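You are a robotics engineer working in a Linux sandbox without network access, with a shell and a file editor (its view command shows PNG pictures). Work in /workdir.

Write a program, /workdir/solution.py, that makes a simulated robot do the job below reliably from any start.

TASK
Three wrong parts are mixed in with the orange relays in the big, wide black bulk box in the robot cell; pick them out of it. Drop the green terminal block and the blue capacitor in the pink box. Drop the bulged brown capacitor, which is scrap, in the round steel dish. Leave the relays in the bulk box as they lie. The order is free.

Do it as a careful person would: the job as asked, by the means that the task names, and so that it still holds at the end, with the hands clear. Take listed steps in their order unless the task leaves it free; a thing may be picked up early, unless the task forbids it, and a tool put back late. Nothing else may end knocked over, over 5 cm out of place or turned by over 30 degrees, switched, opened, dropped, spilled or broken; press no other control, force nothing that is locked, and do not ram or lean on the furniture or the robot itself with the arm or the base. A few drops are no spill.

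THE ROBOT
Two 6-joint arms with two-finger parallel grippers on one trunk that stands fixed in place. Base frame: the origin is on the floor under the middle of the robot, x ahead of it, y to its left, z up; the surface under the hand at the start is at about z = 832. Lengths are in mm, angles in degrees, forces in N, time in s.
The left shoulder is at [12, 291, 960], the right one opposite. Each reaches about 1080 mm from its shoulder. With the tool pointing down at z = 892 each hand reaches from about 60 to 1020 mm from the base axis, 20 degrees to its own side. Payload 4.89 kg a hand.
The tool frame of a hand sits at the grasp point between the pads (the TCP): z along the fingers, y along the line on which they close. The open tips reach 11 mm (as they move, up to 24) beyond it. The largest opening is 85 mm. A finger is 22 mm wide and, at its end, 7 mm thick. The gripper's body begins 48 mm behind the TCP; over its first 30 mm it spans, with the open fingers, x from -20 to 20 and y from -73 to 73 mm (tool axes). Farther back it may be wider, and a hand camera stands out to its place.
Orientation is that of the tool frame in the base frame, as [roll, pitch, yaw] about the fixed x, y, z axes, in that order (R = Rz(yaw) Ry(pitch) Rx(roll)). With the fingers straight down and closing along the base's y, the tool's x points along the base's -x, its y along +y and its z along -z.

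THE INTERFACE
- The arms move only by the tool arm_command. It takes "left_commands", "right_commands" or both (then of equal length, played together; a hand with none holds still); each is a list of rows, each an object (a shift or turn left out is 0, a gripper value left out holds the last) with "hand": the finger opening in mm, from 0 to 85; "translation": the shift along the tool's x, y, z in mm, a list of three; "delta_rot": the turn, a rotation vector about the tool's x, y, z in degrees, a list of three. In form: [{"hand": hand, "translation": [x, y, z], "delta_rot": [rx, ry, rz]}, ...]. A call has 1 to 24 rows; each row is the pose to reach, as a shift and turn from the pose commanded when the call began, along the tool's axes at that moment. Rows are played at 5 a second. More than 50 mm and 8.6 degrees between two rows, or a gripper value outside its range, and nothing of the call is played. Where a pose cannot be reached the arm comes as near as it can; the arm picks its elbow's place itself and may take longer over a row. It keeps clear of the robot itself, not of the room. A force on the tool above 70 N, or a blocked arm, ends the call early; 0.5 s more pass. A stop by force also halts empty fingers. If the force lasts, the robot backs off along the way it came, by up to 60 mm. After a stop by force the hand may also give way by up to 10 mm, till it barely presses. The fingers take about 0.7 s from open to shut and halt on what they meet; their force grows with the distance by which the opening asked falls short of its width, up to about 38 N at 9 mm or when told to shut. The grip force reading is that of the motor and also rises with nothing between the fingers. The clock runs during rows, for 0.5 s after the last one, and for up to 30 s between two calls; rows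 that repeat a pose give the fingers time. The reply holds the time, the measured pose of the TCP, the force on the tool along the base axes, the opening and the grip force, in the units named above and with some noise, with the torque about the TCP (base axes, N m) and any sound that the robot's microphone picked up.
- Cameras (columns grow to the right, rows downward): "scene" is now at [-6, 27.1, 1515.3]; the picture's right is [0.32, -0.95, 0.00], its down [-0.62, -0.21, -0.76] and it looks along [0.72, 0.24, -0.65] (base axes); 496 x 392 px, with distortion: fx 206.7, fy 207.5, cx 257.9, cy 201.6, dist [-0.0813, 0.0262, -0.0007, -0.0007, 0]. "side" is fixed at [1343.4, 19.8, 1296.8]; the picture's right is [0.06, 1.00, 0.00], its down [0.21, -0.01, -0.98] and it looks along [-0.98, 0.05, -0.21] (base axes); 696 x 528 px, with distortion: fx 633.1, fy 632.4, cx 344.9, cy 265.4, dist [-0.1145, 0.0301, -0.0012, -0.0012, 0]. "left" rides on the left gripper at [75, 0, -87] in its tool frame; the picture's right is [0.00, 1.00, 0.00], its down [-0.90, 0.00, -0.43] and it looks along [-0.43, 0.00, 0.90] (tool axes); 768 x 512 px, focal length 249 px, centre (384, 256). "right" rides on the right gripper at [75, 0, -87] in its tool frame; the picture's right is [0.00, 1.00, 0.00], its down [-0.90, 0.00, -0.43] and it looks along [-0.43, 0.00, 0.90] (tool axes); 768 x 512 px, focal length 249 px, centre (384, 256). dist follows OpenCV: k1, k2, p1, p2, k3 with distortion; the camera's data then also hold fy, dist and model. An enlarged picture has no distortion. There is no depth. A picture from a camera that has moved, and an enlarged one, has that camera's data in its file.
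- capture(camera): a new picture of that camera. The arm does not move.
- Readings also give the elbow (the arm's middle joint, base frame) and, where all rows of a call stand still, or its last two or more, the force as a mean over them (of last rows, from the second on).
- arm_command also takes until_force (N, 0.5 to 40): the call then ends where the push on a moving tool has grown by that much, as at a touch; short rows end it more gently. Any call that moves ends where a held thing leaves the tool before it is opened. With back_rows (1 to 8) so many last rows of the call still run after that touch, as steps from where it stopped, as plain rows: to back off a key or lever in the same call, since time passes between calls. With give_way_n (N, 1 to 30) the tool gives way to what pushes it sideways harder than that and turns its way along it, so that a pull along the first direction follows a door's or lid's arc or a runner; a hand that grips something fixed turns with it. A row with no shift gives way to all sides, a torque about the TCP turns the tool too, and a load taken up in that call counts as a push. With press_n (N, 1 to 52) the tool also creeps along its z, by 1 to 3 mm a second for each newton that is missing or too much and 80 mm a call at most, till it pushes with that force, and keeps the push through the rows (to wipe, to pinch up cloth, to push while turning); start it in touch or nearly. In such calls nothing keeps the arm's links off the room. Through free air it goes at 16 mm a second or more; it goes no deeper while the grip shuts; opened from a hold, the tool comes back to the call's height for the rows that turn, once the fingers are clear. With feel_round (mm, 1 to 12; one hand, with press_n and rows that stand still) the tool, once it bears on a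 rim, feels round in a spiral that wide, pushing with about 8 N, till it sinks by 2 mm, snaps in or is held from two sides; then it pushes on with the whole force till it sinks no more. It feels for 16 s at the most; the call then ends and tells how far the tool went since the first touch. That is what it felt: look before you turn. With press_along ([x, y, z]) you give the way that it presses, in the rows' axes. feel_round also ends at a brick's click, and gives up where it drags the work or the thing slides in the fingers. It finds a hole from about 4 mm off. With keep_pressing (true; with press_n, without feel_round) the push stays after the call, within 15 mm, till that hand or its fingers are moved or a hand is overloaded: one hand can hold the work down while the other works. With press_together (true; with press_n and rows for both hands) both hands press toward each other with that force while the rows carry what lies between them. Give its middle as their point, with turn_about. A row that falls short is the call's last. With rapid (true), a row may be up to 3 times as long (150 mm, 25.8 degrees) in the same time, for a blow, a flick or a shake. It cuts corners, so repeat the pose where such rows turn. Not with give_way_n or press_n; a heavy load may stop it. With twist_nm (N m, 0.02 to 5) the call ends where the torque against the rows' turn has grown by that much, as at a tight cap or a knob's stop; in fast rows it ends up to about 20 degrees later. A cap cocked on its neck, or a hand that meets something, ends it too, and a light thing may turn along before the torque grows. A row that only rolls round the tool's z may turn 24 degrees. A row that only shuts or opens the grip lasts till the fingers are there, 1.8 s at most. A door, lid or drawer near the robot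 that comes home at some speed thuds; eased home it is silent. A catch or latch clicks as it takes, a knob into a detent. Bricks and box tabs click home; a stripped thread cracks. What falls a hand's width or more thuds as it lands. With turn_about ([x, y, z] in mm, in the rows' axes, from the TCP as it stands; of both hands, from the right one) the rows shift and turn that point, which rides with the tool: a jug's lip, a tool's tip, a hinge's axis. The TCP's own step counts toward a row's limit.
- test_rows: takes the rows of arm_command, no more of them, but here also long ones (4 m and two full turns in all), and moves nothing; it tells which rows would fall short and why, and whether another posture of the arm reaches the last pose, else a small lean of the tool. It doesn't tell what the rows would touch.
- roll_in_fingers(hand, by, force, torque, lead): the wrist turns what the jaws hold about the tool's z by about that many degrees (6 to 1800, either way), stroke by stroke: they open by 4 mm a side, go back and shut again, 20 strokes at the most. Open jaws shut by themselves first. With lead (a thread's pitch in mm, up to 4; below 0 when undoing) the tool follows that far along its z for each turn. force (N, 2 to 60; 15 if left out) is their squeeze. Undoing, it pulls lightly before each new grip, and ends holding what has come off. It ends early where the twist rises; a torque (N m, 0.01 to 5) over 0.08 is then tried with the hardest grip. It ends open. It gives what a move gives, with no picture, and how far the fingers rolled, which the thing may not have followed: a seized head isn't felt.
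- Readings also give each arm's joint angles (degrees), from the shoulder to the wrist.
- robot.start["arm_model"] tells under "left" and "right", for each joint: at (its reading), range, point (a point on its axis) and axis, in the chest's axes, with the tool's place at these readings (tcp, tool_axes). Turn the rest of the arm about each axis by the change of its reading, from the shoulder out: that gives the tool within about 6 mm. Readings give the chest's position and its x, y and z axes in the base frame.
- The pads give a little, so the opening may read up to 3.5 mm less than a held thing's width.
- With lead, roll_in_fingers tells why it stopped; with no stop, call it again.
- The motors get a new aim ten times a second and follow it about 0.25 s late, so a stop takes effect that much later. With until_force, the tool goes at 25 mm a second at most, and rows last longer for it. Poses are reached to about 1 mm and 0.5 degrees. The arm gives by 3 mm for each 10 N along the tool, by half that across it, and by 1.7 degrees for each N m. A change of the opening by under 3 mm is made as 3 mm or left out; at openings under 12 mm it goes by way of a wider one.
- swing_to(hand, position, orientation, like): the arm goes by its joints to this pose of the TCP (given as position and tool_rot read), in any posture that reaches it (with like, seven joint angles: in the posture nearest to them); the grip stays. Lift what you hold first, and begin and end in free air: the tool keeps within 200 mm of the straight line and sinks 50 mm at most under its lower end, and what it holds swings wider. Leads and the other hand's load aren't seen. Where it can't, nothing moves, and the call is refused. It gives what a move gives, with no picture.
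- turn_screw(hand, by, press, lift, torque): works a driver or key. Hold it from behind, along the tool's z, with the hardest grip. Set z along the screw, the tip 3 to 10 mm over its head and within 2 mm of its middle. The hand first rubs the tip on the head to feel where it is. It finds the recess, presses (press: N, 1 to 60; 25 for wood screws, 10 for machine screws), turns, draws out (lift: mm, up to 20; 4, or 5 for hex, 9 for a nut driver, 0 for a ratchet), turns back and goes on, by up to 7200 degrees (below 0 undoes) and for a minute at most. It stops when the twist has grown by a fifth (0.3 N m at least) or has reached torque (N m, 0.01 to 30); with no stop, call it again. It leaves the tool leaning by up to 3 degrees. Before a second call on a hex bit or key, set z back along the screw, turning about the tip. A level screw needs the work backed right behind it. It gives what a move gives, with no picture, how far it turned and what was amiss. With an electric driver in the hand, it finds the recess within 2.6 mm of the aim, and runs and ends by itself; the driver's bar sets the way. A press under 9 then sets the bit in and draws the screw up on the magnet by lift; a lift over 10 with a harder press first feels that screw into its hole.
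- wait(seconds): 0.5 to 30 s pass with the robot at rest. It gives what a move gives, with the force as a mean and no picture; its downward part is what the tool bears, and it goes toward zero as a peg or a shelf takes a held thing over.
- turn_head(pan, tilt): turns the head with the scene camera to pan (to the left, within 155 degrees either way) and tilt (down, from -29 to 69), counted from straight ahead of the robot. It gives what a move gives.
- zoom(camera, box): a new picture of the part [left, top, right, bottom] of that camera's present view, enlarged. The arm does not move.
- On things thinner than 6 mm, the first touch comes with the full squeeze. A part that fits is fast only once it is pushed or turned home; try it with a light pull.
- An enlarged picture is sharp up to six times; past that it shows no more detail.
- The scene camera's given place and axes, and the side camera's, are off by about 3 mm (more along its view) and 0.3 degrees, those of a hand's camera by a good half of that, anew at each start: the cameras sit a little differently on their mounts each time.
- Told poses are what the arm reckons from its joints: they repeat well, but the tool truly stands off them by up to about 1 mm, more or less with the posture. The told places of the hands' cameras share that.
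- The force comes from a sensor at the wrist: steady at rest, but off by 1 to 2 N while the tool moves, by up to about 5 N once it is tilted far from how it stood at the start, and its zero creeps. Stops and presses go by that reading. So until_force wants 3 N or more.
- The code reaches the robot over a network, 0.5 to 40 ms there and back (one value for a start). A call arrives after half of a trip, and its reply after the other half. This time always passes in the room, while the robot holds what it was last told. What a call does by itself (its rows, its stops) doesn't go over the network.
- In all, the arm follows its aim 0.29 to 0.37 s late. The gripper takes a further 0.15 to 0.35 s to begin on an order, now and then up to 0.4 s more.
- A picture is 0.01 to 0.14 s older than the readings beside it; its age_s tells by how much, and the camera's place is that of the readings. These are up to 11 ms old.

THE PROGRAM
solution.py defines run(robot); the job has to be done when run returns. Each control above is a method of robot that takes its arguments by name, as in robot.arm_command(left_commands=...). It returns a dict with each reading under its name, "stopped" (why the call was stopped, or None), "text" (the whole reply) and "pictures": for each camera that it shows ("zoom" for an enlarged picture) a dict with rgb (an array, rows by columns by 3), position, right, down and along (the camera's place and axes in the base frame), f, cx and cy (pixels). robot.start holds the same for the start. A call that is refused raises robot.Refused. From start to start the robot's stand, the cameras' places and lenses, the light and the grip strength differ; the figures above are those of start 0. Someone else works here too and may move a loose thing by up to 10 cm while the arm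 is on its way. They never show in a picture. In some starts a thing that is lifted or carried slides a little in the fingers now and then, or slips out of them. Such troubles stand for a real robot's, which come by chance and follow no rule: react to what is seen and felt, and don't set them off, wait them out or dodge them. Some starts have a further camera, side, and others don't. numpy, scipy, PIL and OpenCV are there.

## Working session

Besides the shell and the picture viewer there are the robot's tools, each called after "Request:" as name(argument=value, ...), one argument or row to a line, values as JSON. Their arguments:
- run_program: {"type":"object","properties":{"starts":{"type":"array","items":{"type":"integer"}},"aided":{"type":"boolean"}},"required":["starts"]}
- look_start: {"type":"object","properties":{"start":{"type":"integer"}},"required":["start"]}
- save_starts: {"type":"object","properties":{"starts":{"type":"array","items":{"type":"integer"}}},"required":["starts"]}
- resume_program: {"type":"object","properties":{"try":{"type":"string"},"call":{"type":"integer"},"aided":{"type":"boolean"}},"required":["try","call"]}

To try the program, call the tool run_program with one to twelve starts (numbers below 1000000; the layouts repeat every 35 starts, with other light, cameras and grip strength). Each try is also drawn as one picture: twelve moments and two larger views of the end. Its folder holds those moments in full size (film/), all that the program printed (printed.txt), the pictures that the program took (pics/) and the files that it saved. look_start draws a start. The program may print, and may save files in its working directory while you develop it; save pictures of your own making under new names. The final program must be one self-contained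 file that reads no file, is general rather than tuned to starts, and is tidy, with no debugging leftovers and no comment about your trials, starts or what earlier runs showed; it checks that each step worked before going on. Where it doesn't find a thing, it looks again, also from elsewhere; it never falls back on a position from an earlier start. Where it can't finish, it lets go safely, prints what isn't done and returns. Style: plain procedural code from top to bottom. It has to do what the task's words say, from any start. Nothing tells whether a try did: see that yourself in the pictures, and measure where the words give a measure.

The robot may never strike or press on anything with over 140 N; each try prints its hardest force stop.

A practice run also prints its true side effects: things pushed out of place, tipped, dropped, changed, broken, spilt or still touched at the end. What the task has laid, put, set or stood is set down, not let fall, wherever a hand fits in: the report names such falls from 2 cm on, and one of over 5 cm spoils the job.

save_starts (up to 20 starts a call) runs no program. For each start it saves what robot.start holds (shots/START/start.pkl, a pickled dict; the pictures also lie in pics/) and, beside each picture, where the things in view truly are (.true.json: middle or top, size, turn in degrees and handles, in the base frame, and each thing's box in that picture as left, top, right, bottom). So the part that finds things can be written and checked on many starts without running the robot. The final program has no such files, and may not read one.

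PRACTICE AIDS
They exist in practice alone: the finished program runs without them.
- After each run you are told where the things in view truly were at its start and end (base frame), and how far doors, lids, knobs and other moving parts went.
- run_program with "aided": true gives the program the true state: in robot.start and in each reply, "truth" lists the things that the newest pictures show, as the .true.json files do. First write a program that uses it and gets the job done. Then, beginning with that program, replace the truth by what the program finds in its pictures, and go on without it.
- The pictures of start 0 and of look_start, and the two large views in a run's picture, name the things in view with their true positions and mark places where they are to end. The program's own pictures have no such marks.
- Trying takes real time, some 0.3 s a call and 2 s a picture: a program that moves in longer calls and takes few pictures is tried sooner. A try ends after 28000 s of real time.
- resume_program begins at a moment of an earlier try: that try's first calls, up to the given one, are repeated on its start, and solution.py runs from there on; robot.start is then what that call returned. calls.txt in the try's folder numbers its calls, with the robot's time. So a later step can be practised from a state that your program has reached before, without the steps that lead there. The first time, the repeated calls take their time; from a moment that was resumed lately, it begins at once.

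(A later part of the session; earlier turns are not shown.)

```bash
cd /workdir; cat > /tmp/t.py <<'E'
import pickle,json,glob,os
import numpy as np
for s in range(35):
    if not os.path.exists(f'shots/{s}/start.pkl'): continue
    d=pickle.load(open(f'shots/{s}/start.pkl','rb'))
    th={}
    for f in glob.glob(f'shots/{s}/pics/*.true.json'):
        for t in json.load(open(f))['things']:
            th[(t['name'],tuple(t['centre']))]=t
    print('==',s,list(d['pictures']),d['left_position'],d['right_position'],d['right_tool_rot'],d['head pan, tilt'], d['chest position'])
    for k in sorted(th):
        t=th[k]
        if 'relay' in k[0]: continue
        print('   ',k[0],t['centre'],t['size'],t['yaw'],t['tilt'],t['foot_top_z'])
    print('    relays',sum('relay' in k[0] for k in th), set((th[k]['tilt'],th[k]['centre'][2]) for k in th if 'relay' in k[0]))
E
python3 /tmp/t.py
```

```text
== 0 ['scene', 'right', 'left', 'side'] [348.2, 171.0, 1288.6] [422.2, -215.6, 1251.6] [180.0, 0.0, -179.9] [18.8, 40.7] [0.2, -0.1, 960.0]
    black bulk box [700.0, -125.0, 978.0] [240.0, 280.0, 85.0] 90.0 0 [936.0, 1021.0]
    blue capacitor [634.0, -110.0, 949.0] [18.0, 18.0, 28.0] 90.0 90 [938.0, 960.0]
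    bulged brown capacitor [689.0, -135.0, 949.0] [18.0, 18.0, 28.0] 90.0 90 [938.0, 960.0]
    green terminal block [680.0, -70.0, 946.0] [23.0, 13.0, 20.0] 90.0 90 [940.0, 953.0]
    pink antistatic box [758.0, 228.0, 988.0] [100.0, 100.0, 50.0] 90.0 6 [957.0, 1019.0]
    steel dish [620.0, 100.0, 969.0] [92.0, 90.0, 50.0] 90.0 0 [944.0, 994.0]
    relays 6 {(90, 947.0)}
== 1 ['scene', 'right', 'left', 'side'] [460.5, 112.8, 1201.3] [414.4, -231.3, 1289.3] [-180.0, 0.0, -180.0] [-12.5, 35.3] [0.1, -0.1, 960.0]
    blue capacitor [684.0, -210.0, 949.0] [18.0, 18.0, 28.0] 90.0 90 [938.0, 960.0]
    bulged brown capacitor [739.0, -235.0, 949.0] [18.0, 18.0, 28.0] 90.0 90 [938.0, 960.0]
    green terminal block [730.0, -170.0, 946.0] [23.0, 13.0, 20.0] 90.0 90 [940.0, 953.0]
    pink antistatic box [808.0, 128.0, 988.0] [100.0, 100.0, 50.0] 90.0 6 [957.0, 1019.0]
    steel dish [670.0, 0.0, 969.0] [92.0, 90.0, 50.0] 90.0 0 [944.0, 994.0]
    relays 2 {(90, 947.0)}
== 2 ['scene', 'right', 'left', 'side'] [375.9, 96.1, 1276.5] [438.7, -179.1, 1255.4] [-180.0, 0.0, -179.9] [4.2, 30.1] [0.0, -0.1, 959.8]
    black bulk box [700.0, -175.0, 978.0] [240.0, 280.0, 85.0] 90.0 0 [936.0, 1021.0]
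    blue capacitor [634.0, -160.0, 949.0] [18.0, 18.0, 28.0] 90.0 90 [938.0, 960.0]
    bulged brown capacitor [689.0, -185.0, 949.0] [18.0, 18.0, 28.0] 90.0 90 [938.0, 960.0]
    green terminal block [680.0, -120.0, 946.0] [23.0, 13.0, 20.0] 90.0 90 [940.0, 953.0]
    pink antistatic box [758.0, 178.0, 988.0] [100.0, 100.0, 50.0] 90.0 6 [957.0, 1019.0]
    steel dish [620.0, 50.0, 969.0] [92.0, 90.0, 50.0] 90.0 0 [944.0, 994.0]
    relays 9 {(90, 947.0)}
== 3 ['scene', 'right', 'left', 'side'] [437.1, 183.0, 1231.0] [494.5, -263.2, 1229.8] [179.9, -0.1, 180.0] [7.4, 31.0] [-0.2, 0.0, 960.1]
    black bulk box [700.0, -125.0, 978.0] [240.0, 280.0, 85.0] 90.0 0 [936.0, 1021.0]
    blue capacitor [634.0, -110.0, 949.0] [18.0, 18.0, 28.0] 90.0 90 [938.0, 960.0]
    bulged brown capacitor [689.0, -135.0, 949.0] [18.0, 18.0, 28.0] 90.0 90 [938.0, 960.0]
    green terminal block [680.0, -70.0, 946.0] [23.0, 13.0, 20.0] 90.0 90 [940.0, 953.0]
    pink antistatic box [758.0, 228.0, 988.0] [100.0, 100.0, 50.0] 90.0 6 [957.0, 1019.0]
    steel dish [620.0, 100.0, 969.0] [92.0, 90.0, 50.0] 90.0 0 [944.0, 994.0]
    relays 10 {(90, 947.0)}
== 4 ['scene', 'right', 'left', 'side'] [369.9, 117.3, 1300.4] [501.9, -249.7, 1229.9] [180.0, 0.0, 180.0] [-7.7, 36.2] [-0.1, -0.1, 959.9]
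    black bulk box [750.0, -225.0, 978.0] [240.0, 280.0, 85.0] 90.0 0 [936.0, 1021.0]
    blue capacitor [684.0, -210.0, 949.0] [18.0, 18.0, 28.0] 90.0 90 [938.0, 960.0]
    bulged brown capacitor [739.0, -235.0, 949.0] [18.0, 18.0, 28.0] 90.0 90 [938.0, 960.0]
    green terminal block [730.0, -170.0, 946.0] [23.0, 13.0, 20.0] 90.0 90 [940.0, 953.0]
    pink antistatic box [808.0, 128.0, 988.0] [100.0, 100.0, 50.0] 90.0 6 [957.0, 1019.0]
    steel dish [670.0, 0.0, 969.0] [92.0, 90.0, 50.0] 90.0 0 [944.0, 994.0]
    relays 10 {(90, 947.0)}
== 5 ['scene', 'right', 'left', 'side'] [375.0, 99.0, 1266.2] [429.8, -201.8, 1275.7] [180.0, 0.0, 180.0] [-1.9, 37.2] [-0.0, 0.1, 960.0]
    black bulk box [700.0, -175.0, 978.0] [240.0, 280.0, 85.0] 90.0 0 [936.0, 1021.0]
    blue capacitor [634.0, -160.0, 949.0] [18.0, 18.0, 28.0] 90.0 90 [938.0, 960.0]
    bulged brown capacitor [689.0, -185.0, 949.0] [18.0, 18.0, 28.0] 90.0 90 [938.0, 960.0]
    green terminal block [680.0, -120.0, 946.0] [23.0, 13.0, 20.0] 90.0 90 [940.0, 953.0]
    pink antistatic box [758.0, 178.0, 988.0] [100.0, 100.0, 50.0] 90.0 6 [957.0, 1019.0]
    steel dish [620.0, 50.0, 969.0] [92.0, 90.0, 50.0] 90.0 0 [944.0, 994.0]
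    relays 5 {(90, 947.0)}
== 6 ['scene', 'right', 'left', 'side'] [358.3, 149.3, 1298.7] [359.4, -146.3, 1291.9] [179.8, 0.0, 180.0] [-4.4, 40.0] [0.0, 0.0, 960.0]
    blue capacitor [634.0, -110.0, 949.0] [18.0, 18.0, 28.0] 90.0 90 [938.0, 960.0]
    bulged brown capacitor [689.0, -135.0, 949.0] [18.0, 18.0, 28.0] 90.0 90 [938.0, 960.0]
    green terminal block [680.0, -70.0, 946.0] [23.0, 13.0, 20.0] 90.0 90 [940.0, 953.0]
    pink antistatic box [758.0, 228.0, 988.0] [100.0, 100.0, 50.0] 90.0 6 [957.0, 1019.0]
    steel dish [620.0, 100.0, 969.0] [92.0, 90.0, 50.0] 90.0 0 [944.0, 994.0]
    relays 1 {(90, 947.0)}
== 7 ['scene', 'right', 'left', 'side'] [372.8, 107.6, 1258.8] [425.5, -208.6, 1270.8] [-179.9, 0.0, -180.0] [-3.7, 35.4] [0.1, -0.1, 959.9]
    black bulk box [750.0, -225.0, 978.0] [240.0, 280.0, 85.0] 90.0 0 [936.0, 1021.0]
    blue capacitor [684.0, -210.0, 949.0] [18.0, 18.0, 28.0] 90.0 90 [938.0, 960.0]
    bulged brown capacitor [739.0, -235.0, 949.0] [18.0, 18.0, 28.0] 90.0 90 [938.0, 960.0]
    green terminal block [730.0, -170.0, 946.0] [23.0, 13.0, 20.0] 90.0 90 [940.0, 953.0]
    pink antistatic box [808.0, 128.0, 988.0] [100.0, 100.0, 50.0] 90.0 6 [957.0, 1019.0]
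    steel dish [670.0, 0.0, 969.0] [92.0, 90.0, 50.0] 90.0 0 [944.0, 994.0]
    relays 3 {(90, 947.0)}
== 8 ['scene', 'right', 'left', 'side'] [353.9, 158.3, 1327.9] [357.7, -149.4, 1303.9] [179.8, -0.1, -179.9] [5.2, 48.0] [0.1, -0.1, 959.9]
    blue capacitor [634.0, -160.0, 949.0] [18.0, 18.0, 28.0] 90.0 90 [938.0, 960.0]
    bulged brown capacitor [689.0, -185.0, 949.0] [18.0, 18.0, 28.0] 90.0 90 [938.0, 960.0]
    green terminal block [680.0, -120.0, 946.0] [23.0, 13.0, 20.0] 90.0 90 [940.0, 953.0]
    pink antistatic box [758.0, 178.0, 988.0] [100.0, 100.0, 50.0] 90.0 6 [957.0, 1019.0]
    steel dish [620.0, 50.0, 969.0] [92.0, 90.0, 50.0] 90.0 0 [944.0, 994.0]
    relays 2 {(90, 947.0)}
== 9 ['scene', 'right', 'left', 'side'] [430.0, 200.2, 1265.3] [420.6, -219.3, 1282.1] [-180.0, 0.0, 180.0] [9.8, 29.3] [0.0, 0.0, 959.9]
    black bulk box [700.0, -125.0, 978.0] [240.0, 280.0, 85.0] 90.0 0 [936.0, 1021.0]
    blue capacitor [634.0, -110.0, 949.0] [18.0, 18.0, 28.0] 90.0 90 [938.0, 960.0]
    bulged brown capacitor [689.0, -135.0, 949.0] [18.0, 18.0, 28.0] 90.0 90 [938.0, 960.0]
    green terminal block [680.0, -70.0, 946.0] [23.0, 13.0, 20.0] 90.0 90 [940.0, 953.0]
    pink antistatic box [758.0, 228.0, 988.0] [100.0, 100.0, 50.0] 90.0 6 [957.0, 1019.0]
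    steel dish [620.0, 100.0, 969.0] [92.0, 90.0, 50.0] 90.0 0 [944.0, 994.0]
    relays 4 {(90, 947.0)}
== 10 ['scene', 'right', 'left', 'side'] [376.4, 91.5, 1264.2] [325.0, -211.9, 1316.5] [180.0, 0.0, -179.9] [-5.0, 38.4] [-0.1, 0.1, 960.0]
    blue capacitor [684.0, -210.0, 949.0] [18.0, 18.0, 28.0] 90.0 90 [938.0, 960.0]
    bulged brown capacitor [739.0, -235.0, 949.0] [18.0, 18.0, 28.0] 90.0 90 [938.0, 960.0]
    green terminal block [730.0, -170.0, 946.0] [23.0, 13.0, 20.0] 90.0 90 [940.0, 953.0]
    pink antistatic box [808.0, 128.0, 988.0] [100.0, 100.0, 50.0] 90.0 6 [957.0, 1019.0]
    steel dish [670.0, 0.0, 969.0] [92.0, 90.0, 50.0] 90.0 0 [944.0, 994.0]
    relays 0 set()
== 11 ['scene', 'right', 'left', 'side'] [374.7, 102.9, 1242.8] [485.4, -280.3, 1246.2] [180.0, 0.1, 180.0] [5.9, 28.1] [0.2, 0.1, 960.1]
    black bulk box [700.0, -175.0, 978.0] [240.0, 280.0, 85.0] 90.0 0 [936.0, 1021.0]
    blue capacitor [634.0, -160.0, 949.0] [18.0, 18.0, 28.0] 90.0 90 [938.0, 960.0]
    bulged brown capacitor [689.0, -185.0, 949.0] [18.0, 18.0, 28.0] 90.0 90 [938.0, 960.0]
    green terminal block [680.0, -120.0, 946.0] [23.0, 13.0, 20.0] 90.0 90 [940.0, 953.0]
    pink antistatic box [758.0, 178.0, 988.0] [100.0, 100.0, 50.0] 90.0 6 [957.0, 1019.0]
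    steel dish [620.0, 50.0, 969.0] [92.0, 90.0, 50.0] 90.0 0 [944.0, 994.0]
    relays 10 {(90, 947.0)}
== 12 ['scene', 'right', 'left', 'side'] [465.7, 91.1, 1201.3] [326.8, -210.2, 1315.3] [-180.0, 0.1, 179.9] [4.7, 28.5] [-0.0, -0.0, 960.0]
    blue capacitor [684.0, -210.0, 949.0] [18.0, 18.0, 28.0] 90.0 90 [938.0, 960.0]
    bulged brown capacitor [739.0, -235.0, 949.0] [18.0, 18.0, 28.0] 90.0 90 [938.0, 960.0]
    green terminal block [730.0, -170.0, 946.0] [23.0, 13.0, 20.0] 90.0 90 [940.0, 953.0]
    pink antistatic box [808.0, 128.0, 988.0] [100.0, 100.0, 50.0] 90.0 6 [957.0, 1019.0]
    steel dish [670.0, 0.0, 969.0] [92.0, 90.0, 50.0] 90.0 0 [944.0, 994.0]
    relays 0 set()
== 13 ['scene', 'right', 'left', 'side'] [364.1, 134.2, 1310.1] [355.1, -156.7, 1294.7] [179.9, -0.1, 179.9] [-10.3, 38.0] [0.1, 0.1, 960.1]
    blue capacitor [634.0, -160.0, 949.0] [18.0, 18.0, 28.0] 90.0 90 [938.0, 960.0]
    bulged brown capacitor [689.0, -185.0, 949.0] [18.0, 18.0, 28.0] 90.0 90 [938.0, 960.0]
    green terminal block [680.0, -120.0, 946.0] [23.0, 13.0, 20.0] 90.0 90 [940.0, 953.0]
    pink antistatic box [758.0, 178.0, 988.0] [100.0, 100.0, 50.0] 90.0 6 [957.0, 1019.0]
    steel dish [620.0, 50.0, 969.0] [92.0, 90.0, 50.0] 90.0 0 [944.0, 994.0]
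    relays 2 {(90, 947.0)}
== 14 ['scene', 'right', 'left', 'side'] [381.8, 69.7, 1255.7] [389.0, -271.1, 1298.5] [-179.9, -0.1, -179.8] [-6.0, 45.7] [-0.0, 0.0, 959.9]
    blue capacitor [684.0, -210.0, 949.0] [18.0, 18.0, 28.0] 90.0 90 [938.0, 960.0]
    bulged brown capacitor [739.0, -235.0, 949.0] [18.0, 18.0, 28.0] 90.0 90 [938.0, 960.0]
    green terminal block [730.0, -170.0, 946.0] [23.0, 13.0, 20.0] 90.0 90 [940.0, 953.0]
    pink antistatic box [808.0, 128.0, 988.0] [100.0, 100.0, 50.0] 90.0 6 [957.0, 1019.0]
    steel dish [670.0, 0.0, 969.0] [92.0, 90.0, 50.0] 90.0 0 [944.0, 994.0]
    relays 1 {(90, 947.0)}
== 15 ['scene', 'right', 'left', 'side'] [441.0, 174.3, 1222.5] [406.8, -245.0, 1289.4] [180.0, 0.0, -180.0] [7.6, 30.4] [0.0, 0.0, 959.8]
    black bulk box [700.0, -175.0, 978.0] [240.0, 280.0, 85.0] 90.0 0 [936.0, 1021.0]
    blue capacitor [634.0, -160.0, 949.0] [18.0, 18.0, 28.0] 90.0 90 [938.0, 960.0]
    bulged brown capacitor [689.0, -185.0, 949.0] [18.0, 18.0, 28.0] 90.0 90 [938.0, 960.0]
    green terminal block [680.0, -120.0, 946.0] [23.0, 13.0, 20.0] 90.0 90 [940.0, 953.0]
    pink antistatic box [758.0, 178.0, 988.0] [100.0, 100.0, 50.0] 90.0 6 [957.0, 1019.0]
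    steel dish [620.0, 50.0, 969.0] [92.0, 90.0, 50.0] 90.0 0 [944.0, 994.0]
    relays 4 {(90, 947.0)}
== 16 ['scene', 'right', 'left', 'side'] [366.9, 126.3, 1296.9] [400.2, -254.6, 1286.3] [180.0, 0.0, 180.0] [-7.9, 41.9] [0.0, 0.1, 960.1]
    blue capacitor [634.0, -160.0, 949.0] [18.0, 18.0, 28.0] 90.0 90 [938.0, 960.0]
    bulged brown capacitor [689.0, -185.0, 949.0] [18.0, 18.0, 28.0] 90.0 90 [938.0, 960.0]
    green terminal block [680.0, -120.0, 946.0] [23.0, 13.0, 20.0] 90.0 90 [940.0, 953.0]
    pink antistatic box [758.0, 178.0, 988.0] [100.0, 100.0, 50.0] 90.0 6 [957.0, 1019.0]
    steel dish [620.0, 50.0, 969.0] [92.0, 90.0, 50.0] 90.0 0 [944.0, 994.0]
    relays 3 {(90, 947.0)}
== 17 ['scene', 'right', 'left', 'side'] [371.4, 115.1, 1243.9] [351.0, -165.3, 1304.8] [179.9, 0.0, 180.0] [-1.4, 27.4] [-0.0, -0.1, 960.0]
    blue capacitor [634.0, -160.0, 949.0] [18.0, 18.0, 28.0] 90.0 90 [938.0, 960.0]
    bulged brown capacitor [689.0, -185.0, 949.0] [18.0, 18.0, 28.0] 90.0 90 [938.0, 960.0]
    green terminal block [680.0, -120.0, 946.0] [23.0, 13.0, 20.0] 90.0 90 [940.0, 953.0]
    pink antistatic box [758.0, 178.0, 988.0] [100.0, 100.0, 50.0] 90.0 6 [957.0, 1019.0]
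    steel dish [620.0, 50.0, 969.0] [92.0, 90.0, 50.0] 90.0 0 [944.0, 994.0]
    relays 2 {(90, 947.0)}
== 18 ['scene', 'right', 'left', 'side'] [436.0, 187.3, 1247.9] [478.5, -290.8, 1259.6] [179.9, -0.1, 180.0] [10.0, 26.4] [-0.0, 0.1, 959.8]
    black bulk box [700.0, -175.0, 978.0] [240.0, 280.0, 85.0] 90.0 0 [936.0, 1021.0]
    blue capacitor [634.0, -160.0, 949.0] [18.0, 18.0, 28.0] 90.0 90 [938.0, 960.0]
    bulged brown capacitor [689.0, -185.0, 949.0] [18.0, 18.0, 28.0] 90.0 90 [938.0, 960.0]
    green terminal block [680.0, -120.0, 946.0] [23.0, 13.0, 20.0] 90.0 90 [940.0, 953.0]
    pink antistatic box [758.0, 178.0, 988.0] [100.0, 100.0, 50.0] 90.0 6 [957.0, 1019.0]
    steel dish [620.0, 50.0, 969.0] [92.0, 90.0, 50.0] 90.0 0 [944.0, 994.0]
    relays 10 {(90, 947.0)}
== 19 ['scene', 'right', 'left', 'side'] [431.5, 195.6, 1259.5] [345.3, -176.8, 1311.4] [179.9, 0.0, 180.0] [-2.5, 29.5] [-0.0, -0.0, 960.2]
    blue capacitor [634.0, -160.0, 949.0] [18.0, 18.0, 28.0] 90.0 90 [938.0, 960.0]
    bulged brown capacitor [689.0, -185.0, 949.0] [18.0, 18.0, 28.0] 90.0 90 [938.0, 960.0]
    green terminal block [680.0, -120.0, 946.0] [23.0, 13.0, 20.0] 90.0 90 [940.0, 953.0]
    pink antistatic box [758.0, 178.0, 988.0] [100.0, 100.0, 50.0] 90.0 6 [957.0, 1019.0]
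    steel dish [620.0, 50.0, 969.0] [92.0, 90.0, 50.0] 90.0 0 [944.0, 994.0]
    relays 0 set()
== 20 ['scene', 'right', 'left', 'side'] [357.5, 149.2, 1281.8] [440.3, -175.7, 1227.5] [180.0, 0.1, -179.9] [-6.9, 35.0] [-0.2, 0.0, 959.9]
    black bulk box [700.0, -175.0, 978.0] [240.0, 280.0, 85.0] 90.0 0 [936.0, 1021.0]
    blue capacitor [634.0, -160.0, 949.0] [18.0, 18.0, 28.0] 90.0 90 [938.0, 960.0]
    bulged brown capacitor [689.0, -185.0, 949.0] [18.0, 18.0, 28.0] 90.0 90 [938.0, 960.0]
    green terminal block [680.0, -120.0, 946.0] [23.0, 13.0, 20.0] 90.0 90 [940.0, 953.0]
    pink antistatic box [758.0, 178.0, 988.0] [100.0, 100.0, 50.0] 90.0 6 [957.0, 1019.0]
    steel dish [620.0, 50.0, 969.0] [92.0, 90.0, 50.0] 90.0 0 [944.0, 994.0]
    relays 10 {(90, 947.0)}
== 21 ['scene', 'right', 'left', 'side'] [372.9, 107.0, 1272.9] [414.8, -229.5, 1262.1] [180.0, 0.1, -179.9] [-7.2, 27.9] [0.1, -0.1, 960.0]
    black bulk box [700.0, -175.0, 978.0] [240.0, 280.0, 85.0] 90.0 0 [936.0, 1021.0]
    blue capacitor [634.0, -160.0, 949.0] [18.0, 18.0, 28.0] 90.0 90 [938.0, 960.0]
    bulged brown capacitor [689.0, -185.0, 949.0] [18.0, 18.0, 28.0] 90.0 90 [938.0, 960.0]
    green terminal block [680.0, -120.0, 946.0] [23.0, 13.0, 20.0] 90.0 90 [940.0, 953.0]
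    pink antistatic box [758.0, 178.0, 988.0] [100.0, 100.0, 50.0] 90.0 6 [957.0, 1019.0]
    steel dish [620.0, 50.0, 969.0] [92.0, 90.0, 50.0] 90.0 0 [944.0, 994.0]
    relays 5 {(90, 947.0)}
== 22 ['scene', 'right', 'left', 'side'] [368.8, 119.7, 1298.8] [414.7, -230.0, 1254.4] [180.0, 0.0, 180.0] [-6.1, 33.3] [0.1, 0.1, 959.8]
    black bulk box [700.0, -175.0, 978.0] [240.0, 280.0, 85.0] 90.0 0 [936.0, 1021.0]
    blue capacitor [634.0, -160.0, 949.0] [18.0, 18.0, 28.0] 90.0 90 [938.0, 960.0]
    bulged brown capacitor [689.0, -185.0, 949.0] [18.0, 18.0, 28.0] 90.0 90 [938.0, 960.0]
    green terminal block [680.0, -120.0, 946.0] [23.0, 13.0, 20.0] 90.0 90 [940.0, 953.0]
    pink antistatic box [758.0, 178.0, 988.0] [100.0, 100.0, 50.0] 90.0 6 [957.0, 1019.0]
    steel dish [620.0, 50.0, 969.0] [92.0, 90.0, 50.0] 90.0 0 [944.0, 994.0]
    relays 5 {(90, 947.0)}
== 23 ['scene', 'right', 'left', 'side'] [460.7, 112.7, 1201.0] [441.3, -172.3, 1256.6] [-180.0, 0.0, 180.0] [5.9, 30.2] [0.2, 0.0, 959.9]
    black bulk box [700.0, -175.0, 978.0] [240.0, 280.0, 85.0] 90.0 0 [936.0, 1021.0]
    blue capacitor [634.0, -160.0, 949.0] [18.0, 18.0, 28.0] 90.0 90 [938.0, 960.0]
    bulged brown capacitor [689.0, -185.0, 949.0] [18.0, 18.0, 28.0] 90.0 90 [938.0, 960.0]
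    green terminal block [680.0, -120.0, 946.0] [23.0, 13.0, 20.0] 90.0 90 [940.0, 953.0]
    pink antistatic box [758.0, 178.0, 988.0] [100.0, 100.0, 50.0] 90.0 6 [957.0, 1019.0]
    steel dish [620.0, 50.0, 969.0] [92.0, 90.0, 50.0] 90.0 0 [944.0, 994.0]
    relays 9 {(90, 947.0)}
== 24 ['scene', 'right', 'left', 'side'] [442.9, 169.9, 1256.4] [435.3, -189.4, 1232.6] [-180.0, 0.1, -180.0] [-3.2, 48.4] [0.0, -0.1, 960.0]
    black bulk box [700.0, -175.0, 978.0] [240.0, 280.0, 85.0] 90.0 0 [936.0, 1021.0]
    blue capacitor [634.0, -160.0, 949.0] [18.0, 18.0, 28.0] 90.0 90 [938.0, 960.0]
    bulged brown capacitor [689.0, -185.0, 949.0] [18.0, 18.0, 28.0] 90.0 90 [938.0, 960.0]
    green terminal block [680.0, -120.0, 946.0] [23.0, 13.0, 20.0] 90.0 90 [940.0, 953.0]
    pink antistatic box [758.0, 178.0, 988.0] [100.0, 100.0, 50.0] 90.0 6 [957.0, 1019.0]
    steel dish [620.0, 50.0, 969.0] [92.0, 90.0, 50.0] 90.0 0 [944.0, 994.0]
    relays 9 {(90, 947.0)}
== 25 ['scene', 'right', 'left', 'side'] [455.5, 132.7, 1201.0] [497.6, -257.9, 1235.5] [180.0, 0.0, -179.9] [-3.8, 32.3] [0.2, -0.2, 960.0]
    black bulk box [700.0, -175.0, 978.0] [240.0, 280.0, 85.0] 90.0 0 [936.0, 1021.0]
    blue capacitor [634.0, -160.0, 949.0] [18.0, 18.0, 28.0] 90.0 90 [938.0, 960.0]
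    bulged brown capacitor [689.0, -185.0, 949.0] [18.0, 18.0, 28.0] 90.0 90 [938.0, 960.0]
    green terminal block [680.0, -120.0, 946.0] [23.0, 13.0, 20.0] 90.0 90 [940.0, 953.0]
    pink antistatic box [758.0, 178.0, 988.0] [100.0, 100.0, 50.0] 90.0 6 [957.0, 1019.0]
    steel dish [620.0, 50.0, 969.0] [92.0, 90.0, 50.0] 90.0 0 [944.0, 994.0]
    relays 10 {(90, 947.0)}
== 26 ['scene', 'right', 'left', 'side'] [448.5, 153.7, 1238.3] [438.4, -182.4, 1244.9] [180.0, 0.1, 180.0] [1.4, 32.3] [-0.1, -0.1, 960.1]
    black bulk box [700.0, -175.0, 978.0] [240.0, 280.0, 85.0] 90.0 0 [936.0, 1021.0]
    blue capacitor [634.0, -160.0, 949.0] [18.0, 18.0, 28.0] 90.0 90 [938.0, 960.0]
    bulged brown capacitor [689.0, -185.0, 949.0] [18.0, 18.0, 28.0] 90.0 90 [938.0, 960.0]
    green terminal block [680.0, -120.0, 946.0] [23.0, 13.0, 20.0] 90.0 90 [940.0, 953.0]
    pink antistatic box [758.0, 178.0, 988.0] [100.0, 100.0, 50.0] 90.0 6 [957.0, 1019.0]
    steel dish [620.0, 50.0, 969.0] [92.0, 90.0, 50.0] 90.0 0 [944.0, 994.0]
    relays 9 {(90, 947.0)}
== 27 ['scene', 'right', 'left', 'side'] [445.6, 164.4, 1245.7] [402.8, -250.3, 1271.2] [180.0, 0.1, -180.0] [12.0, 32.4] [-0.1, -0.1, 959.9]
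    black bulk box [700.0, -175.0, 978.0] [240.0, 280.0, 85.0] 90.0 0 [936.0, 1021.0]
    blue capacitor [634.0, -160.0, 949.0] [18.0, 18.0, 28.0] 90.0 90 [938.0, 960.0]
    bulged brown capacitor [689.0, -185.0, 949.0] [18.0, 18.0, 28.0] 90.0 90 [938.0, 960.0]
    green terminal block [680.0, -120.0, 946.0] [23.0, 13.0, 20.0] 90.0 90 [940.0, 953.0]
    pink antistatic box [758.0, 178.0, 988.0] [100.0, 100.0, 50.0] 90.0 6 [957.0, 1019.0]
    steel dish [620.0, 50.0, 969.0] [92.0, 90.0, 50.0] 90.0 0 [944.0, 994.0]
    relays 4 {(90, 947.0)}
== 28 ['scene', 'right', 'left', 'side'] [367.6, 125.8, 1303.4] [358.4, -147.9, 1282.3] [179.8, 0.1, -179.9] [7.6, 40.1] [-0.0, -0.1, 960.0]
    blue capacitor [634.0, -160.0, 949.0] [18.0, 18.0, 28.0] 90.0 90 [938.0, 960.0]
    bulged brown capacitor [689.0, -185.0, 949.0] [18.0, 18.0, 28.0] 90.0 90 [938.0, 960.0]
    green terminal block [680.0, -120.0, 946.0] [23.0, 13.0, 20.0] 90.0 90 [940.0, 953.0]
    pink antistatic box [758.0, 178.0, 988.0] [100.0, 100.0, 50.0] 90.0 6 [957.0, 1019.0]
    steel dish [620.0, 50.0, 969.0] [92.0, 90.0, 50.0] 90.0 0 [944.0, 994.0]
    relays 2 {(90, 947.0)}
== 29 ['scene', 'right', 'left', 'side'] [451.5, 145.3, 1200.9] [411.6, -236.1, 1273.4] [-180.0, 0.0, 180.0] [-6.3, 44.9] [0.0, -0.0, 960.0]
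    black bulk box [700.0, -175.0, 978.0] [240.0, 280.0, 85.0] 90.0 0 [936.0, 1021.0]
    blue capacitor [634.0, -160.0, 949.0] [18.0, 18.0, 28.0] 90.0 90 [938.0, 960.0]
    bulged brown capacitor [689.0, -185.0, 949.0] [18.0, 18.0, 28.0] 90.0 90 [938.0, 960.0]
    green terminal block [680.0, -120.0, 946.0] [23.0, 13.0, 20.0] 90.0 90 [940.0, 953.0]
    pink antistatic box [758.0, 178.0, 988.0] [100.0, 100.0, 50.0] 90.0 6 [957.0, 1019.0]
    steel dish [620.0, 50.0, 969.0] [92.0, 90.0, 50.0] 90.0 0 [944.0, 994.0]
    relays 5 {(90, 947.0)}
== 30 ['scene', 'right', 'left', 'side'] [460.2, 115.1, 1201.9] [436.3, -187.0, 1251.2] [-180.0, 0.1, 180.0] [-8.0, 40.6] [-0.1, -0.0, 960.0]
    black bulk box [700.0, -175.0, 978.0] [240.0, 280.0, 85.0] 90.0 0 [936.0, 1021.0]
    blue capacitor [634.0, -160.0, 949.0] [18.0, 18.0, 28.0] 90.0 90 [938.0, 960.0]
    bulged brown capacitor [689.0, -185.0, 949.0] [18.0, 18.0, 28.0] 90.0 90 [938.0, 960.0]
    green terminal block [680.0, -120.0, 946.0] [23.0, 13.0, 20.0] 90.0 90 [940.0, 953.0]
    pink antistatic box [758.0, 178.0, 988.0] [100.0, 100.0, 50.0] 90.0 6 [957.0, 1019.0]
    steel dish [620.0, 50.0, 969.0] [92.0, 90.0, 50.0] 90.0 0 [944.0, 994.0]
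    relays 9 {(90, 947.0)}
== 31 ['scene', 'right', 'left', 'side'] [357.3, 149.7, 1279.7] [440.8, -176.5, 1246.0] [180.0, 0.1, 179.7] [12.8, 44.8] [-0.0, 0.1, 960.0]
    black bulk box [700.0, -175.0, 978.0] [240.0, 280.0, 85.0] 90.0 0 [936.0, 1021.0]
    blue capacitor [634.0, -160.0, 949.0] [18.0, 18.0, 28.0] 90.0 90 [938.0, 960.0]
    bulged brown capacitor [689.0, -185.0, 949.0] [18.0, 18.0, 28.0] 90.0 90 [938.0, 960.0]
    green terminal block [680.0, -120.0, 946.0] [23.0, 13.0, 20.0] 90.0 90 [940.0, 953.0]
    pink antistatic box [758.0, 178.0, 988.0] [100.0, 100.0, 50.0] 90.0 6 [957.0, 1019.0]
    steel dish [620.0, 50.0, 969.0] [92.0, 90.0, 50.0] 90.0 0 [944.0, 994.0]
    relays 9 {(90, 947.0)}
== 32 ['scene', 'right', 'left', 'side'] [374.8, 100.4, 1266.6] [359.8, -144.0, 1316.6] [179.8, 0.1, -179.9] [-4.8, 50.3] [0.1, -0.1, 959.9]
    blue capacitor [634.0, -160.0, 949.0] [18.0, 18.0, 28.0] 90.0 90 [938.0, 960.0]
    bulged brown capacitor [689.0, -185.0, 949.0] [18.0, 18.0, 28.0] 90.0 90 [938.0, 960.0]
    green terminal block [680.0, -120.0, 946.0] [23.0, 13.0, 20.0] 90.0 90 [940.0, 953.0]
    pink antistatic box [758.0, 178.0, 988.0] [100.0, 100.0, 50.0] 90.0 6 [957.0, 1019.0]
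    steel dish [620.0, 50.0, 969.0] [92.0, 90.0, 50.0] 90.0 0 [944.0, 994.0]
    relays 1 {(90, 947.0)}
== 33 ['scene', 'right', 'left', 'side'] [449.0, 153.6, 1235.1] [436.5, -185.5, 1244.6] [179.9, 0.2, -180.0] [-1.3, 43.7] [-0.2, -0.1, 960.1]
    black bulk box [700.0, -175.0, 978.0] [240.0, 280.0, 85.0] 90.0 0 [936.0, 1021.0]
    blue capacitor [634.0, -160.0, 949.0] [18.0, 18.0, 28.0] 90.0 90 [938.0, 960.0]
    bulged brown capacitor [689.0, -185.0, 949.0] [18.0, 18.0, 28.0] 90.0 90 [938.0, 960.0]
    green terminal block [680.0, -120.0, 946.0] [23.0, 13.0, 20.0] 90.0 90 [940.0, 953.0]
    pink antistatic box [758.0, 178.0, 988.0] [100.0, 100.0, 50.0] 90.0 6 [957.0, 1019.0]
    steel dish [620.0, 50.0, 969.0] [92.0, 90.0, 50.0] 90.0 0 [944.0, 994.0]
    relays 9 {(90, 947.0)}
== 34 ['scene', 'right', 'left', 'side'] [363.7, 135.4, 1313.3] [356.3, -155.4, 1277.9] [179.9, 0.0, 179.8] [-4.2, 30.1] [0.1, -0.1, 960.2]
    blue capacitor [634.0, -160.0, 949.0] [18.0, 18.0, 28.0] 90.0 90 [938.0, 960.0]
    bulged brown capacitor [689.0, -185.0, 949.0] [18.0, 18.0, 28.0] 90.0 90 [938.0, 960.0]
    green terminal block [680.0, -120.0, 946.0] [23.0, 13.0, 20.0] 90.0 90 [940.0, 953.0]
    pink antistatic box [758.0, 178.0, 988.0] [100.0, 100.0, 50.0] 90.0 6 [957.0, 1019.0]
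    steel dish [620.0, 50.0, 969.0] [92.0, 90.0, 50.0] 90.0 0 [944.0, 994.0]
    relays 1 {(90, 947.0)}
```

```bash
cd /workdir; mkdir -p /tmp/v; cat > /tmp/m.py <<'E'
import cv2, numpy as np, sys
def mont(files, cols, out, size=None):
    ims=[cv2.imread(f) for f in files]
    if size: ims=[cv2.resize(i,size,interpolation=cv2.INTER_AREA) for i in ims]
    h=max(i.shape[0] for i in ims); w=max(i.shape[1] for i in ims)
    rows=(len(ims)+cols-1)//cols
    M=np.zeros((rows*h,cols*w,3),np.uint8)
    for k,i in enumerate(ims):
        r,c=divmod(k,cols); M[r*h:r*h+i.shape[0],c*w:c*w+i.shape[1]]=i
    cv2.imwrite(out,M)
if __name__=='__main__':
    mont(sys.argv[3:],int(sys.argv[1]),sys.argv[2])
E
python3 /tmp/m.py 3 /tmp/v/a.png shots/{0,1,2,3,4,5}/pics/000_side.png; python3 /tmp/m.py 2 /tmp/v/b.png shots/{0,3,4,11}/pics/000_right.png;  python3 /tmp/m.py 4 /tmp/v/c.png shots/{0,1,2,3,4,5,6,7,8,9,10,11}/pics/000_scene.png
```

```text
(no output)
```

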